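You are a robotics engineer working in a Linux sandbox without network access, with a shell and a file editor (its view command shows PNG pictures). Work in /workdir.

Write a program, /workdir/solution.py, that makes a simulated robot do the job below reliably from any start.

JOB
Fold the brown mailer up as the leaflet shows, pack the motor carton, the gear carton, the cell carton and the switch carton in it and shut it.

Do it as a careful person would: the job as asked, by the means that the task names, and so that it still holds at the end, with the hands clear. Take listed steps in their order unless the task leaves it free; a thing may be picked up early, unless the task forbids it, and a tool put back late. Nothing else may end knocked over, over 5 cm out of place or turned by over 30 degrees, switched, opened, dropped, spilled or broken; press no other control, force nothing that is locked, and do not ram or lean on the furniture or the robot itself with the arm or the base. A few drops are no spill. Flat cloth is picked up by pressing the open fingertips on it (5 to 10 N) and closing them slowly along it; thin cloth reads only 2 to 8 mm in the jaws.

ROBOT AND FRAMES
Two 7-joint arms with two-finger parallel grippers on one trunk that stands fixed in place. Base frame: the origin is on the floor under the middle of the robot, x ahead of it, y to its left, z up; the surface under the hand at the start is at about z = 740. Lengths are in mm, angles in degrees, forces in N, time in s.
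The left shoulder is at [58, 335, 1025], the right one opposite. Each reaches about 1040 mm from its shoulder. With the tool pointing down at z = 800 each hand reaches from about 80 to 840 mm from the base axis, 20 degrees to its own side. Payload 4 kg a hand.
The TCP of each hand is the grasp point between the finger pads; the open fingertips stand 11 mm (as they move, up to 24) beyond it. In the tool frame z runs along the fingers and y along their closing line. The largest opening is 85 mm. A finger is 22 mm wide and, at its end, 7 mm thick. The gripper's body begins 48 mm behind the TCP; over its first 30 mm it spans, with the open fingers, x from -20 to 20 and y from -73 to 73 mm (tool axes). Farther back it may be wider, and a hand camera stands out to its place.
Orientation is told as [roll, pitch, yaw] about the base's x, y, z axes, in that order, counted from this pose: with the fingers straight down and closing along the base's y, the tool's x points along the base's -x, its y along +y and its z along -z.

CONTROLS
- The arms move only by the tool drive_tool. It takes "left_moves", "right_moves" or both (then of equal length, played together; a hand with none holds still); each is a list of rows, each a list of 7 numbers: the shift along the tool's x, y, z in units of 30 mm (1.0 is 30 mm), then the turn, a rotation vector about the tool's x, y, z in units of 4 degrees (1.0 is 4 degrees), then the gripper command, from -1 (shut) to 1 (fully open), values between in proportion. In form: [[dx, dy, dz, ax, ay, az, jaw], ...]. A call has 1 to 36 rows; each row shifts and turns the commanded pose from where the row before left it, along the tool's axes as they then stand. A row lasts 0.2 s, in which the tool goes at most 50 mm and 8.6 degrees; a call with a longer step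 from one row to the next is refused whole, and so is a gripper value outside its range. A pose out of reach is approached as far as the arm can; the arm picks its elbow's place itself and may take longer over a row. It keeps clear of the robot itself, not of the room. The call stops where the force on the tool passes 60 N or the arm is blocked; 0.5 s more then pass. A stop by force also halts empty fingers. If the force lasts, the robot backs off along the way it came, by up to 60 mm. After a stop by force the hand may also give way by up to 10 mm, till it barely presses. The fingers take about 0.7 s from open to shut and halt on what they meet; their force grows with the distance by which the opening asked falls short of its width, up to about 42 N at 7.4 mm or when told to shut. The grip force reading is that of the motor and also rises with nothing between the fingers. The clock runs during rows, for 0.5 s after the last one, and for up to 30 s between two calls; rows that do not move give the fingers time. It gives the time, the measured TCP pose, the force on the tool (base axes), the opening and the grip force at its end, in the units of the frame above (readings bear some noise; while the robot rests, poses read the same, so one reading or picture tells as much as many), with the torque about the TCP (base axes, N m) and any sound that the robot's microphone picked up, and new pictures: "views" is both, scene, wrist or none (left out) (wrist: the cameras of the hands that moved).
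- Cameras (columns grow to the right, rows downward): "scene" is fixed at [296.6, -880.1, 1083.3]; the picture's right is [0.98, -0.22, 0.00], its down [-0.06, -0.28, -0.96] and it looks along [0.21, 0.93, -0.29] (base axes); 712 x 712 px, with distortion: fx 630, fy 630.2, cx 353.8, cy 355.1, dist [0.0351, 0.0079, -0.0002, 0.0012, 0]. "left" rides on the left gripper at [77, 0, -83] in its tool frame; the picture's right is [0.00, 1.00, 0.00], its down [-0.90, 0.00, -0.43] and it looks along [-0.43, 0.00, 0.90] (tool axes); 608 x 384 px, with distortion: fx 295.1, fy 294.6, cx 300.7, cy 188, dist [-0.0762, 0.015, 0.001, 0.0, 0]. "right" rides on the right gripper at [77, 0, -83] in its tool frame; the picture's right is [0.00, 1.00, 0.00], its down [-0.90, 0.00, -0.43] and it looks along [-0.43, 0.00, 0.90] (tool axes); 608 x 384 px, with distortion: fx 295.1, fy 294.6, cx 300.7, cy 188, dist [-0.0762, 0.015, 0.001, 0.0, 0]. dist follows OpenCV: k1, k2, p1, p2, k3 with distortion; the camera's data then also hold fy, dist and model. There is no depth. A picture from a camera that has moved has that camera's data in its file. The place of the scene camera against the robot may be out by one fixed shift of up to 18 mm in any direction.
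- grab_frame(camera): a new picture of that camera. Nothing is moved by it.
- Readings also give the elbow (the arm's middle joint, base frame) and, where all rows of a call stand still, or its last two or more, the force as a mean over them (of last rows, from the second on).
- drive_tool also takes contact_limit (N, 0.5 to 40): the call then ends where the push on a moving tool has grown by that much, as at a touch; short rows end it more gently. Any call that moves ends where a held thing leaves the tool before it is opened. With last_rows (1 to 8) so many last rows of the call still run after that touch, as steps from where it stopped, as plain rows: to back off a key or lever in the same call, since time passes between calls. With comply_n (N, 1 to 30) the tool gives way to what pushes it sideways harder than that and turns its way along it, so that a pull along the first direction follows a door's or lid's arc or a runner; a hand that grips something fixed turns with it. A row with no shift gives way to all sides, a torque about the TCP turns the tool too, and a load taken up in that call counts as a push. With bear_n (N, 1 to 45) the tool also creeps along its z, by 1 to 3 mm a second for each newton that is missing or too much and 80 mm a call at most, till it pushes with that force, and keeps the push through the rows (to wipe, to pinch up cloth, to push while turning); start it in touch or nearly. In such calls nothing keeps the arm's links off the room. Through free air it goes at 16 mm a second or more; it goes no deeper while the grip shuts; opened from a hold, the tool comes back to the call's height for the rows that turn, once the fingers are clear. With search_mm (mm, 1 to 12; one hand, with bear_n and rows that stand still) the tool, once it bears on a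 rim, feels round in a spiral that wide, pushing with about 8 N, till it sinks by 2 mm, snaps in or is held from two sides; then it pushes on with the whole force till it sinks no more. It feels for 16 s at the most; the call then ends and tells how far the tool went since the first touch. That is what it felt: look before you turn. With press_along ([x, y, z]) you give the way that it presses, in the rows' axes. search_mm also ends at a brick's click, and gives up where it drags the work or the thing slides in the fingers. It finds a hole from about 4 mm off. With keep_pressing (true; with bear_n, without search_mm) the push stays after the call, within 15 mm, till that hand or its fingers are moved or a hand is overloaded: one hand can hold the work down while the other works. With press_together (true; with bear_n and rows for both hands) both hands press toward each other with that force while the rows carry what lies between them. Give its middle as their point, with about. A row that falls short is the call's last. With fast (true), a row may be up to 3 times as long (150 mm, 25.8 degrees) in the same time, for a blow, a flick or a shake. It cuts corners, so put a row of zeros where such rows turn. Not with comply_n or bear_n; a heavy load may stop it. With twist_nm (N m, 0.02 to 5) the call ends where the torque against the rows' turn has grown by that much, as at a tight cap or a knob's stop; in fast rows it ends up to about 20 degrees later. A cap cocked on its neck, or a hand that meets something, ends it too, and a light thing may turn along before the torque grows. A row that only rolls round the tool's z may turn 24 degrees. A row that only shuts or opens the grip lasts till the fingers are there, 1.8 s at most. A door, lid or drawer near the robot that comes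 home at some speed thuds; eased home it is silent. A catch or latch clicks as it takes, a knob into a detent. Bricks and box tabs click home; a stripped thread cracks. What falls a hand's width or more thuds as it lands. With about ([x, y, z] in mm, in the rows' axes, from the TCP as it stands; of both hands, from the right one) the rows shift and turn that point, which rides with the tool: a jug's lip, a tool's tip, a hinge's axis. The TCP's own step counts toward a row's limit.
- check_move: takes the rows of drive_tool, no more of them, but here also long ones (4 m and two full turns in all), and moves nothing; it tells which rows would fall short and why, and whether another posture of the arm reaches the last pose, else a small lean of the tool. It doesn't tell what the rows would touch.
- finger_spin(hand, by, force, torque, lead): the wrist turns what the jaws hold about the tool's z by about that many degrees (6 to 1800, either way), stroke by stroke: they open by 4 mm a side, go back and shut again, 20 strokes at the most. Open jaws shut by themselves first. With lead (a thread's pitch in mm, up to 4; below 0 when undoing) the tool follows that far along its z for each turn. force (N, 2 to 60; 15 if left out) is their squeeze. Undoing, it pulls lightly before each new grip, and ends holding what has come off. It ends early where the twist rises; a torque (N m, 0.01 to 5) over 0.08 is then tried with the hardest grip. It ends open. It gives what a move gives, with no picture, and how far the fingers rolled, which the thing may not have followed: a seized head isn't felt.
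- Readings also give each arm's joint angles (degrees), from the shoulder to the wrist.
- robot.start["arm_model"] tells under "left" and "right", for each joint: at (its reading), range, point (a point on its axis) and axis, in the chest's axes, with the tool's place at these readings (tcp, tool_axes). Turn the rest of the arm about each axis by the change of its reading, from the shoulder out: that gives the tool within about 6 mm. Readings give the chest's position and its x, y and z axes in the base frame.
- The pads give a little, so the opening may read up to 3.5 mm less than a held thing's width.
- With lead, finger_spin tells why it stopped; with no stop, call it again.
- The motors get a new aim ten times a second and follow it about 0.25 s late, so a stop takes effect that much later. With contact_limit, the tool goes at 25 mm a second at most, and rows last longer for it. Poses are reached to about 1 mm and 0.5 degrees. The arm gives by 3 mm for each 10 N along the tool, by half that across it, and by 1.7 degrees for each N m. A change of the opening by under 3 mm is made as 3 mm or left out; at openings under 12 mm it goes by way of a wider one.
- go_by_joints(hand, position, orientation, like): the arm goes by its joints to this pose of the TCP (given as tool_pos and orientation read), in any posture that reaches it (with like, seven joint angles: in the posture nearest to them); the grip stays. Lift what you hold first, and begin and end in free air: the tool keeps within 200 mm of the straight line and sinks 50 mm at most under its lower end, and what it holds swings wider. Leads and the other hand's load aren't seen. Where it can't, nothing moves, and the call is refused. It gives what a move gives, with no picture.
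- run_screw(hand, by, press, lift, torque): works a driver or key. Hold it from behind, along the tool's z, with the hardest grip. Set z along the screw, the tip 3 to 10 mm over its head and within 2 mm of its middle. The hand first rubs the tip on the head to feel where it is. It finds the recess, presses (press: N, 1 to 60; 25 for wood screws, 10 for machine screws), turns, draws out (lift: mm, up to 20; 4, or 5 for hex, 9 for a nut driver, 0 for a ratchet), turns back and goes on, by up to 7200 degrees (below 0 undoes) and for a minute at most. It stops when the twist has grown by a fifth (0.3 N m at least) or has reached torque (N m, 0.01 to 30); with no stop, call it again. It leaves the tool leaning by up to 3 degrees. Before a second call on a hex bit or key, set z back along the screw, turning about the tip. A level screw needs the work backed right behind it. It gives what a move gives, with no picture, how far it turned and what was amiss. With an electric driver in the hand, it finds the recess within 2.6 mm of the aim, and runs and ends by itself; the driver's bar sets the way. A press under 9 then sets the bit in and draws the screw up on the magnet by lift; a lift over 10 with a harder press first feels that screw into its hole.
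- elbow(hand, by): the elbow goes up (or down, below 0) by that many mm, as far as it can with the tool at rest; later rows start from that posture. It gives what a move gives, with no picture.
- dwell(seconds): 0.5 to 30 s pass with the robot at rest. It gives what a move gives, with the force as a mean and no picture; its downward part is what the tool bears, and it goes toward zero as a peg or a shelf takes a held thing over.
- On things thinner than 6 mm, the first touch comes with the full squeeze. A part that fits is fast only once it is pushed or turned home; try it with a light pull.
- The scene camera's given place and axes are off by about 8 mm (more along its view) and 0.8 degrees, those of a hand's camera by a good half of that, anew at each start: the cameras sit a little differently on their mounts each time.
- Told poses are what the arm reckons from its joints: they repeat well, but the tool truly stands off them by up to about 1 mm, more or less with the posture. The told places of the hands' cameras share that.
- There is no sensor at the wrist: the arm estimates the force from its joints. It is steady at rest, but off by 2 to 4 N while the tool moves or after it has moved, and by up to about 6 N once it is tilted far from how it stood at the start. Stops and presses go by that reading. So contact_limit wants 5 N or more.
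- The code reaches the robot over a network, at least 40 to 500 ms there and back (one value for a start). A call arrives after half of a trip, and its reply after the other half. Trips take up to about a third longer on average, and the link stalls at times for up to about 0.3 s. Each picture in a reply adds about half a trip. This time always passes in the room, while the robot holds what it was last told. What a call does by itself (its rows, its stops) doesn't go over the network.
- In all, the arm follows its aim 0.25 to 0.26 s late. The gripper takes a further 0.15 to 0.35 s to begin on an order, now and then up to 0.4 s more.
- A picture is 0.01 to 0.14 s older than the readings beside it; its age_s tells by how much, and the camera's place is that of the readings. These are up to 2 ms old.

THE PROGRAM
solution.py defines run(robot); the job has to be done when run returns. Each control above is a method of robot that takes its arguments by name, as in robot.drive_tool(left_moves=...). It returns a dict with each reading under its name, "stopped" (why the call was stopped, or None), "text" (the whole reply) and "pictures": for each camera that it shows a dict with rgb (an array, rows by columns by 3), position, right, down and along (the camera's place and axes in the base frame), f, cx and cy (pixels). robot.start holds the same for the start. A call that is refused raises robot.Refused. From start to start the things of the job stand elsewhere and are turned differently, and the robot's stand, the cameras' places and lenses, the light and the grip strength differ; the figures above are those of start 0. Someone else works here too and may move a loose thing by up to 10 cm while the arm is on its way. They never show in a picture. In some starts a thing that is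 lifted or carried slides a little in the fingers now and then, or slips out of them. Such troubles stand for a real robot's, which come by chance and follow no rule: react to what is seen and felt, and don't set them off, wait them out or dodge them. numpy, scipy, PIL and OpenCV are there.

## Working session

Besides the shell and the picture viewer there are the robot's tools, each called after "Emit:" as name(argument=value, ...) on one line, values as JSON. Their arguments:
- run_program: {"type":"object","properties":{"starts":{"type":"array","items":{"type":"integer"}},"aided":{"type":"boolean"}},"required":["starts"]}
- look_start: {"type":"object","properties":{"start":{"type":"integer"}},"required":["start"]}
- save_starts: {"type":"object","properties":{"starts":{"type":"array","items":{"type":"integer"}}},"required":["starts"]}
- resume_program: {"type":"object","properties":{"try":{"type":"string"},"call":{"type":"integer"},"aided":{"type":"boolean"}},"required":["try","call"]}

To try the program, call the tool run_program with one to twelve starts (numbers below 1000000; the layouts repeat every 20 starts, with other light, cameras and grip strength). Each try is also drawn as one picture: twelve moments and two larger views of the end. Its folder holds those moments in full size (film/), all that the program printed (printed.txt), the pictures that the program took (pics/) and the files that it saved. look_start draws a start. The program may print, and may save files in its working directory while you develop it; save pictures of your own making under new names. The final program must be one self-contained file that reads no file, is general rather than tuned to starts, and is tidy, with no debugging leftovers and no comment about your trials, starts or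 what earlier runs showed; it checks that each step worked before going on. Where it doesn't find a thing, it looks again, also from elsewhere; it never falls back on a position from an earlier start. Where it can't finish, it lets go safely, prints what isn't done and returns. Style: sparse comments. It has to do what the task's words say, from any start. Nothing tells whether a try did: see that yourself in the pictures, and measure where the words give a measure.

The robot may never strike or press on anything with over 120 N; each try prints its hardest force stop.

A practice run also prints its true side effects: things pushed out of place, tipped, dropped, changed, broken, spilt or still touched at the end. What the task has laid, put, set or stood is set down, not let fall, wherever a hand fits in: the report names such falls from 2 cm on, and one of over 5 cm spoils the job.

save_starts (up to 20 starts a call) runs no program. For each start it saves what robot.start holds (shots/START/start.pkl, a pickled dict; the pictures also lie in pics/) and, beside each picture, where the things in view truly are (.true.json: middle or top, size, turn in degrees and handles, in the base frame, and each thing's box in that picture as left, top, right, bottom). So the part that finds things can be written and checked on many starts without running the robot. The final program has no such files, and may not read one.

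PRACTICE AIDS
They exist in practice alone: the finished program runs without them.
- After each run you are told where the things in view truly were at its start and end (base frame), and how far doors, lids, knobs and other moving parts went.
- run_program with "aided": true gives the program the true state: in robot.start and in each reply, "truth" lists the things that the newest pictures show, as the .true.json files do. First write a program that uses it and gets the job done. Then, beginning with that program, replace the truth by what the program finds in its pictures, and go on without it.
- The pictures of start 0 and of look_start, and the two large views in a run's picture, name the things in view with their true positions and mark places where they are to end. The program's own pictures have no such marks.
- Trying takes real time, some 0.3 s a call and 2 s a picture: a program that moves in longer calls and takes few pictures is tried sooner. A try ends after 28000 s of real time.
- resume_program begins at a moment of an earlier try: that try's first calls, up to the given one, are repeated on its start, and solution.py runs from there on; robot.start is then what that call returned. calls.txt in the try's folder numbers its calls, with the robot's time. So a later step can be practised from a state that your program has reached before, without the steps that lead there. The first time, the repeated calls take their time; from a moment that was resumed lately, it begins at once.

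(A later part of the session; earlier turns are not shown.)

View /workdir/w/m.png

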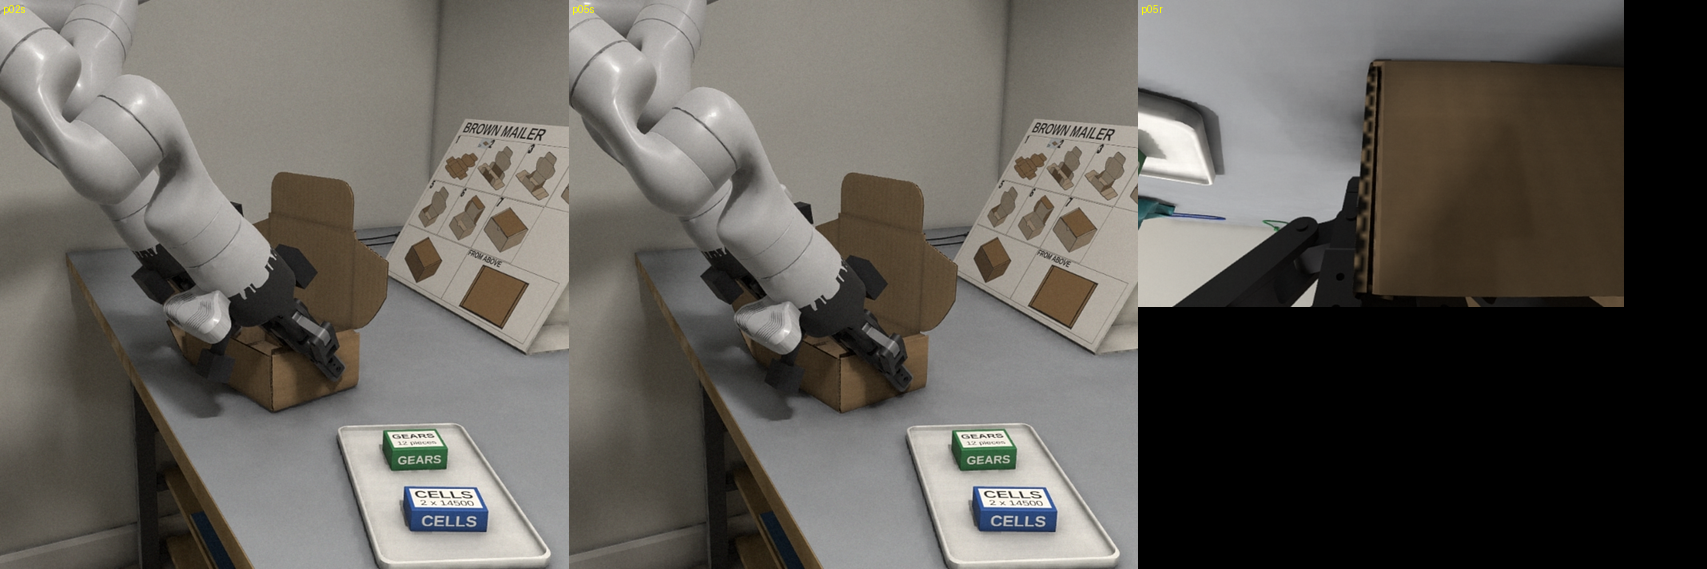

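```bash
cd /workdir && ls && cat mk.sh && cat res.sh && cat w/e1.py
```

```text
__pycache__
chk.py
core.py
dev.py
lg.py
lib.py
lib2.py
mk.sh
mock.py
mont.py
old
pics
pr.sh
res.sh
rp.py
runs
shots
solution.py
st.py
start0
t.py
vis.py
w
#!/bin/bash
# mk.sh [python statements appended to the dev build]   |   mk.sh final
cd /workdir
if [ "$1" = final ]; then cat core.py vis.py st.py > solution.py; else cat core.py vis.py st.py dev.py > solution.py; for s in "$@"; do echo "$s" >> solution.py; done; fi
python3 -m py_compile solution.py
#!/bin/bash
# res.sh "RUNDIR:K RUNDIR:K ..." [statements] : build that resumes at step K of those runs; prints the call numbers
cd /workdir; L=$1; shift
S=$(python3 -c "
import pickle,sys
out=[]
for a in '$L'.split():
    d,k=a.split(':'); s=pickle.load(open('runs/%s/state%02d.pkl'%(d,int(k)),'rb'))
    if 'clock' not in s:
        r=[x for x in pickle.load(open('runs/%s/log.pkl'%d,'rb')) if x[0]==s['call']][0]; s['clock']=r[2]; s['hand']=r[4][1][0]
    s['hand']=[float(x) for x in s['hand']]; out.append(s); print(d,'call',s['call'],file=sys.stderr)
print('RESUMES =',out); print('for _s in RESUMES: _s[\"hand\"] = A(*_s[\"hand\"])')")
./mk.sh "$S" "$@"
RESUMES[0].update(call=155, F=(484., 25., -78.))
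def step(b, m, *a):
    h, F = 1, Frame(484, 25, -78); m.F = F
    b.pose[-1] = F(on_side(-1))[0]
    def flat(lean, z, w=15):
        return A(h * 84.7, lean / 3, z), rx(lean) @ side_tool(h, 0), w
    peek(b, 'swept')
    b.go(h, F(flat(0, 42), flat(21, 44), flat(42, 47)), turn=4); peek(b, 'leaned'); print('  p', b.last['right_joint angles'], b.last['right_elbow'])
    b.go(h, F(flat(42, 47, 11)) + WAIT * 3); peek(b, 'narrow')
    for f in (15, 30):
        b.go(h, WAIT * 8, bear_n=f, press_along=(-b.pose[h][1][2]).tolist(), keep_pressing=True)
        peek(b, 'down%d %s' % (f, F.local(b.measured(h)[0])))
    b.go(-h, F(on_side(-h, 87, w=28)) + WAIT * 8)
    peek(b, 'opened')
    raise Enough
```

```bash
cd /workdir && cat core.py && cat dev.py
```

```text
"""Folds the mailer blank into a box, packs the four cartons in it and shuts it.

A pose is (place, axes, opening). A hand h is 1 for the right and -1 for the left. The mailer's frame lies on
the table under the middle of its floor, with x to its right and y toward its lid.
"""
import re
from collections import defaultdict
from contextlib import suppress
from functools import partial

import cv2
import numpy as np
from scipy.optimize import least_squares
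from scipy.spatial.transform import Rotation as Rot

HAND = {1: 'right', -1: 'left'}
DOWN = np.diag([-1.0, 1.0, -1.0])
WAIT = [(None, None, None)]
TABLE = 740


class Failed(Exception):
    pass


def A(*v):
    return np.array(v, float)


def cs(a):
    return np.cos(np.radians(a)), np.sin(np.radians(a))


def rx(a):
    c, s = cs(a)
    return A((1, 0, 0), (0, c, -s), (0, s, c))


def ry(a):
    c, s = cs(a)
    return A((c, 0, s), (0, 1, 0), (-s, 0, c))


def rz(a):
    c, s = cs(a)
    return A((c, -s, 0), (s, c, 0), (0, 0, 1))


def axes(z, x):
    z = A(*z) / np.linalg.norm(z)
    x = A(*x) - z * (A(*x) @ z)
    x /= np.linalg.norm(x)
    return np.c_[x, np.cross(z, x), z]


def tip_length(w):
    return np.sqrt(57.5 ** 2 - (w / 2 - 5.7) ** 2) - 33


def tip(p, R, w=0, side=None):
    """Pose that puts the middle of the fingertips, or the pad's end on the given side, at p."""
    q = A(*p) - tip_length(w) * R[:, 2]
    if side is not None:
        q -= R[:, 1] * np.sign(R[:, 1] @ A(*side)) * w / 2
    return q, R, w


def shifted(pose, *d, w=None):
    return pose[0] + A(*d), pose[1], pose[2] if w is None else w


def backed(pose, d, w=None):
    return shifted(pose, *(-d * pose[1][:, 2]), w=w)


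def turned(pose, R, about):
    return A(*about) + R @ (pose[0] - A(*about)), R @ pose[1], pose[2]


class Frame:
    """A frame on the table. Called with poses in it, it gives them in the base frame."""

    def __init__(self, x, y, yaw, z=TABLE):
        self.o, self.yaw, self.M = A(x, y, z), yaw, rz(yaw)

    def __call__(self, *way):
        return [(self.o + self.M @ p, self.M @ R, w) for p, R, w in way]

    def place(self, p):
        return self.o + np.asarray(p) @ self.M.T

    def local(self, p):
        return (np.asarray(p) - self.o) @ self.M

    def near(self, other, mm, degrees):
        return np.linalg.norm(self.o - other.o) < mm and abs(self.yaw - other.yaw) < degrees

    def toward(self, other, n, pivot=(0, 110, 0)):
        """Frames from this one to the other, in which the pivot goes straight."""
        for t in np.linspace(0, 1, n):
            yaw = self.yaw + t * (other.yaw - self.yaw)
            x, y, z = (1 - t) * self.place(pivot) + t * other.place(pivot) - rz(yaw) @ pivot
            yield Frame(x, y, yaw, z)


class Bot:
    def __init__(self, robot):
        self.robot, self.last, self.clicks, self.views = robot, robot.start, 0, []
        self.home = Frame(484, 0, -90)
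        self.camera_error, self.casts = {h: np.zeros(6) for h in HAND}, {h: [] for h in HAND}
        self.pose = {h: (*self.measured(h), min(self.width(h), 85)) for h in HAND}

    def call(self, control, **arguments):
        try:
            self.last = {**self.last, **getattr(self.robot, control)(**arguments)}
        except self.robot.Refused as why:
            self.sync(HAND)
            raise Failed(why)
        self.clicks += ''.join(re.findall('heard.*', self.last['text'])).count('click')
        return self.last

    def measured(self, h):
        turn = Rot.from_euler('xyz', self.last[HAND[h] + '_orientation'], degrees=True)
        return A(*self.last[HAND[h] + '_tool_pos']), turn.as_matrix() @ DOWN

    def width(self, h):
        return float(self.last[HAND[h] + '_grip_width'])

    def check_grip(self, h, what, least, most):
        if not least <= self.width(h) <= most:
            raise Failed(f'{what} is not in the {HAND[h]} hand')

    def sync(self, hands):
        for h in hands:
            self.pose[h] = *self.measured(h), self.pose[h][2]

    def steps(self, ways, v, turn):
        now, out = {h: self.pose[h] for h in ways}, []
        for k in range(max(map(len, ways.values()))):
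            to = {h: tuple(b if a is None else a for a, b in zip(way[min(k, len(way) - 1)], now[h]))
                  for h, way in ways.items()}
            rv = {h: Rot.from_matrix(now[h][1].T @ to[h][1]).as_rotvec() for h in ways}
            n = int(np.ceil(max(max(np.linalg.norm(to[h][0] - now[h][0]) / v,
                                    np.degrees(np.linalg.norm(rv[h])) / turn, 1e-3) for h in ways)))
            for t in np.arange(1, n + 1) / n:
                out.append({h: (now[h][0] + t * (to[h][0] - now[h][0]),
                                now[h][1] @ Rot.from_rotvec(t * rv[h]).as_matrix(),
                                now[h][2] + t * (to[h][2] - now[h][2])) for h in ways})
            now = to
        return out

    def send(self, steps, **options):
        rows = defaultdict(list)
        for step in steps:
            for h, (p, R, w) in step.items():
                q, Q, _ = self.pose[h]
                turn = Rot.from_matrix(Q.T @ R).as_rotvec(degrees=True)
                row = np.r_[Q.T @ (p - q) / 30, turn / 4, np.clip(w / 42.5 - 1, -1, 1)]
                rows[HAND[h] + '_moves'].append(row.tolist())
                self.pose[h] = p, R, w
        return self.call('drive_tool', **rows, **options)['stopped']

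    def go(self, h, way=None, v=45, turn=8.5, **options):
        """Follows one hand's way, or a dict of ways, by v mm and turn degrees a row. False if a touch ended it."""
        ways = h if way is None else {h: way}
        todo, stops = self.steps(ways, v, turn), 0
        while todo:
            why = self.send(todo[:36], **options)
            if not why:
                todo = todo[36:]
                if any(np.linalg.norm(self.measured(h)[0] - self.pose[h][0]) > 40 for h in ways):
                    self.sync(ways)
                    raise Failed('a hand fell short of its way')
                continue
            self.sync(HAND)
            row, stops = re.search(r'row (\d+)', why), stops + 1
            if stops > 4 or not row or not re.search('left the tool|blocked', why):
                if 'contact_limit' in options:
                    return False
                raise Failed(why)
            todo = todo[min(int(row.group(1)), len(todo)) - 1:]
            todo = self.steps({h: [step[h] for step in todo] for h in ways}, v * 1.05, 8.55)
        if 'bear_n' in options:
            self.sync(ways)
        return True

    def by(self, h, *d, w=None):
        return [shifted(self.pose[h], *d, w=w)]

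    def posture(self, h, p, R, inward):
        """Joint angles for a pose, with the upper arm turned in by so much and the wrist unflipped."""
        model, chest = self.robot.start['arm_model'][HAND[h]], A(*self.robot.start['chest position'])

        def tool(q):
            Q, t = np.eye(3), chest
            for point, axis, angle in zip(model['point'], model['axis'], np.radians(q - model['at'])):
                J = Rot.from_rotvec(A(*axis) * angle).as_matrix()
                t, Q = t + Q @ (point - J @ point), Q @ J
            return Q @ model['tcp'] + t, Q @ np.transpose(model['tool_axes'])

        def miss(rest, p, R):
            t, Q = tool(np.r_[inward, rest])
            return np.r_[t - p, 200 * Rot.from_matrix(R.T @ Q).as_rotvec()]

        q = A(inward, 35, -15, 90, 10, 60, 70)
        p0, R0 = tool(q)
        turn = Rot.from_matrix(R0.T @ R).as_rotvec()
        for t in (0.25, 0.5, 0.75, 1):
            aim = p0 + t * (p - p0), R0 @ Rot.from_rotvec(t * turn).as_matrix()
            q[1:] = least_squares(miss, q[1:], args=aim, max_nfev=8).x
        return (q + 180) % 360 - 180

    def swing(self, h, F, pose, inward=0):
        """Goes to a pose in free air by the joints, so that the elbow stays up and off the room's walls."""
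        (p, R, _), = F(pose)
        angles = Rot.from_matrix(R @ DOWN.T).as_euler('xyz', degrees=True)
        self.call('go_by_joints', hand=HAND[h], position=p.tolist(), orientation=angles.tolist(),
                  like=self.posture(h, p, R, inward).tolist())
        self.sync(HAND if self.last['stopped'] else [h])
        if np.linalg.norm(self.pose[h][0] - p) > 15:
            raise Failed(self.last['stopped'] or 'a hand fell short of its place')

    def wait(self, seconds):
        self.call('dwell', seconds=seconds)

    def view(self, h):
        picture = self.call('grab_frame', camera=HAND[h])['pictures'][HAND[h]]
        view = View(picture, self.camera_error[h], self.casts[h], [(*self.measured(g), self.width(g)) for g in HAND])
        self.views = self.views[-2:] + [view]
        return view


# ---- dev only ----
import pickle, sys, time
np.set_printoptions(precision=1, suppress=True, linewidth=200)
USE_TRUTH, TRIES, STOP_AFTER = False, None, None
_print = print
def print(*a):
    with open('dev.txt', 'a') as f: _print(*a, file=f)
    if not str(a[0]).startswith((' ', '#')) or str(a[0]).startswith('  p'): _print(*a)
T, DEV = {}, dict(calls=0, n=0, stage='survey', fresh=set())
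NAMES = {FRONT: 'front wall', BACK: 'back wall', 'lid': 'lid', 'tuck': 'tuck flap'}
for _h, _s in HAND.items():
    NAMES.update({('wing', _h): _s + ' lid wing', ('ear', 1, _h): _s + ' back ear', ('ear', -1, _h): _s + ' front ear', ('outer', _h): _s + ' outer wall', ('top', _h): _s + ' wall top', ('inner', _h): _s + ' inner wall'})
def short(k): return ''.join(w[0] for w in NAMES[k].split())
def things(r):
    t = r.get('truth')
    return {x['name'].replace('brown mailer ', ''): x for x in (t['things'] if isinstance(t, dict) else t or [])}
def where():
    f = sys._getframe(2)
    while f.f_code.co_name in ('call', 'send', 'go', '_ngo', '_fgo', 'swing', 'view', '_view', 'wait', 'press', '<listcomp>', 'park', 'side_views'): f = f.f_back
    return '%s:%d' % (f.f_code.co_name, f.f_lineno)
_call, _oview, _see, _fit, _step, _find = Bot.call, Bot.view, Mailer.see, Mailer.fit, step, find_carton
def _ncall(b, control, **k):
    DEV['calls'] += 1; DEV['b'] = b
    b.last = {k_: v for k_, v in b.last.items() if k_ != 'truth'}
    r = _call(b, control, **k); T.update(things(r))
    heard = re.findall('heard.*', r['text'])
    if heard: print('  SOUND', DEV['calls'], where(), heard)
    if r['stopped'] and 'left the tool' not in r['stopped']: print('  STOP', DEV['calls'], where(), r['stopped'][:80])
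    if control != 'grab_frame': DEV.setdefault('log', []).append((DEV['calls'], where(), r['clock'], r['stopped'], {h: (b.measured(h)[0], b.pose[h][0], r[HAND[h] + '_ft_force'], b.width(h), r[HAND[h] + '_joint angles'], r[HAND[h] + '_elbow']) for h in HAND}))
    return r
Bot.call = _ncall
def _view(b, h):
    v = _oview(b, h); DEV['n'] += 1; v.truth = things(b.last); v.name = 'v%03d' % DEV['n']
    pickle.dump(dict(picture={k: x for k, x in v.picture.items() if k != 'rgb'}, h=h, hands=[(*b.measured(g), b.width(g)) for g in HAND], truth=v.truth, stage=DEV['stage'], at=where(), call=DEV['calls'], error=v.error.copy()), open(v.name + '.pkl', 'wb'))
    cv2.imwrite(v.name + '.png', v.rgb[..., ::-1])
    return v
Bot.view = _view
def _nfit(m, views, calibrate=False):
    DEV['agree'] = _fit(m, views, calibrate)
    if calibrate: report(m, views, None)
    return DEV['agree']
Mailer.fit = _nfit
def report(m, views, before):
    t = {k: x for v in views for k, x in v.truth.items()}; M = t.get('brown mailer'); out = ''
    pickle.dump(dict(views=[v.name for v in views], before=before, stage=DEV['stage']), open('s%s.pkl' % views[0].name[1:], 'wb'))
    if M:
        yaw = m.F.yaw + (M['yaw'] - m.F.yaw + 180) % 360 - 180
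        out = 'err %s %.1f tilt %s' % (m.F.o[:2] - M['centre'][:2], m.F.yaw - yaw, M.get('tilt'))
    print(' ', views[0].name, '%.0f %.0f %.1f' % (*m.F.o[:2], m.F.yaw), 'ag %.2f' % DEV['agree'], out, ' '.join('%s=%.0f' % (short(k), m.angles[k]) + ('/%.0f' % t[NAMES[k]]['now'] if NAMES[k] in t else '') for k in m.loose))
    if M and USE_TRUTH and (DEV['agree'] < 0.6 or not m.F.near(Frame(*M['centre'][:2], yaw), 2.5, 1.5)):
        print('   (truth used)'); m.F = Frame(*M['centre'][:2], yaw)
    if M and USE_TRUTH and before:
        m.angles.update({k: t[NAMES[k]]['now'] for k in m.loose if NAMES[k] in t}); return True
def _nsee(m, views):
    before = (m.F.o, m.F.yaw, dict(m.angles), list(m.loose))
    ok = _see(m, views)
    return report(m, views, before) or ok
Mailer.see = _nsee
def find_carton(view, name, *a, **k):
    C = _find(view, name, *a, **k); t = getattr(view, 'truth', {}).get(name + ' carton')
    if (C or t) and DEV['stage'] != 'survey':
        print(' ', view.name, name, *([C.o[:2].round(), 'mf %.1f' % C.misfit + 'S' * (C.size[2] > C.size[1])] if C else ['none']), *([C.o[:2] - t['centre'][:2], round((C.yaw - t['yaw'] + 90) % 180 - 90)] if t and C else []))
    return C
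class Enough(BaseException): pass
def step(b, m, what, action, done, tries=3):
    DEV['k'] = DEV.get('k', 0) + 1
    if DEV['k'] < RESUME.get('k', 0): return
    if DEV['k'] == RESUME.get('k'):
        m.F, m.angles, m.loose = Frame(*RESUME['F']), defaultdict(float, RESUME['angles']), RESUME['loose']
    DEV['stage'] = action.func.__name__ + ''.join(str(a) for a in action.args[2:3])
    pickle.dump(dict(k=DEV['k'], call=DEV['calls'], clock=b.last['clock'], hand=b.last['right_tool_pos'], F=(*map(float, m.F.o[:2]), float(m.F.yaw)), angles={k: float(v) for k, v in m.angles.items()}, loose=m.loose, home=float(b.home.o[1]), errors={h: e.tolist() for h, e in b.camera_error.items()},
                     cartons={k: (*map(float, C.o[:2]), float(C.yaw), 744, C.size, 1) for k, C in DEV['cartons'].items()}, arm={k: b.robot.start[k] for k in ('arm_model', 'chest position')}), open('state%02d.pkl' % DEV['k'], 'wb'))
    print('#%d' % DEV['k'], DEV['stage'], 'call', DEV['calls'], 't', b.last['clock'])
    _step(b, m, what, action, done, TRIES or tries)
    if action.func.__name__ == 'pack' and T: print('  ', *['%s %s %d' % (k, m.F.local(T[k + ' carton']['centre']).round(), T[k + ' carton']['yaw']) for k in CARTONS if k + ' carton' in T and np.abs(m.F.local(T[k + ' carton']['centre'])).max() < 150])
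    if DEV['k'] == STOP_AFTER: raise Enough
_survey, _run, RESUME = survey, run, {}
def survey(b):
    if RESUME:
        b.home = Frame(b.home.o[0], RESUME['home'], -90); DEV['calls'] = RESUME['call']; DEV['n'] = 500
        for h in HAND: b.camera_error[h][:] = RESUME['errors'][h]
        out = Mailer(Frame(*RESUME['F'])), {k: Carton(*v[:4], CARTONS[k], 1) for k, v in RESUME['cartons'].items()}
    else:
        out = _survey(b); print('  home', b.home.o[1].round(), *b.camera_error.values())
    DEV['cartons'] = dict(out[1])
    return out
PEEK, RESUMES, _go = (), [], Bot.go
def peek(b, tag='', cameras=('scene', 'left', 'right')):
    t = {}
    for c in cameras:
        r = b.call('grab_frame', camera=c); t.update(things(r)); DEV['p'] = DEV.get('p', 0) + (c == cameras[0])
        cv2.imwrite('p%02d%s.png' % (DEV['p'], c[0]), r['pictures'][c]['rgb'][..., ::-1])
    M = t.get('brown mailer', {})
    print('  p%02d' % DEV['p'], tag, *[('%s=%.1f' if k in (FRONT, BACK) else '%s=%.0f') % (short(k), t[n]['now']) for k, n in NAMES.items() if n in t and abs(t[n]['now']) > 4], M.get('centre'), M.get('yaw'), M.get('tilt') or '',
          *['%s w%.1f F%s' % (HAND[h][0], b.width(h), np.round(b.last[HAND[h] + '_ft_force']).astype(int)) for h in HAND])
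def _ngo(b, *a, **k):
    r = _go(b, *a, **k); f = sys._getframe(1)
    if f.f_code.co_name in PEEK: peek(b, '%s:%d' % (f.f_code.co_name, f.f_lineno))
    return r
Bot.go = _ngo
def run(robot):
    if RESUMES: RESUME.update(min(RESUMES, key=lambda s: abs(s['clock'] - robot.start['clock']) + np.linalg.norm(s['hand'] - robot.start['right_tool_pos'])))
    for k, v in RESUME.get('arm', {}).items(): robot.start.setdefault(k, v)
    try: _run(robot)
    except Enough: pass
    finally:
        _print('end t', DEV['b'].last['clock'], 'calls', DEV['calls'], 'clicks', DEV['b'].clicks); pickle.dump(DEV.get('log'), open('log.pkl', 'wb'))
```

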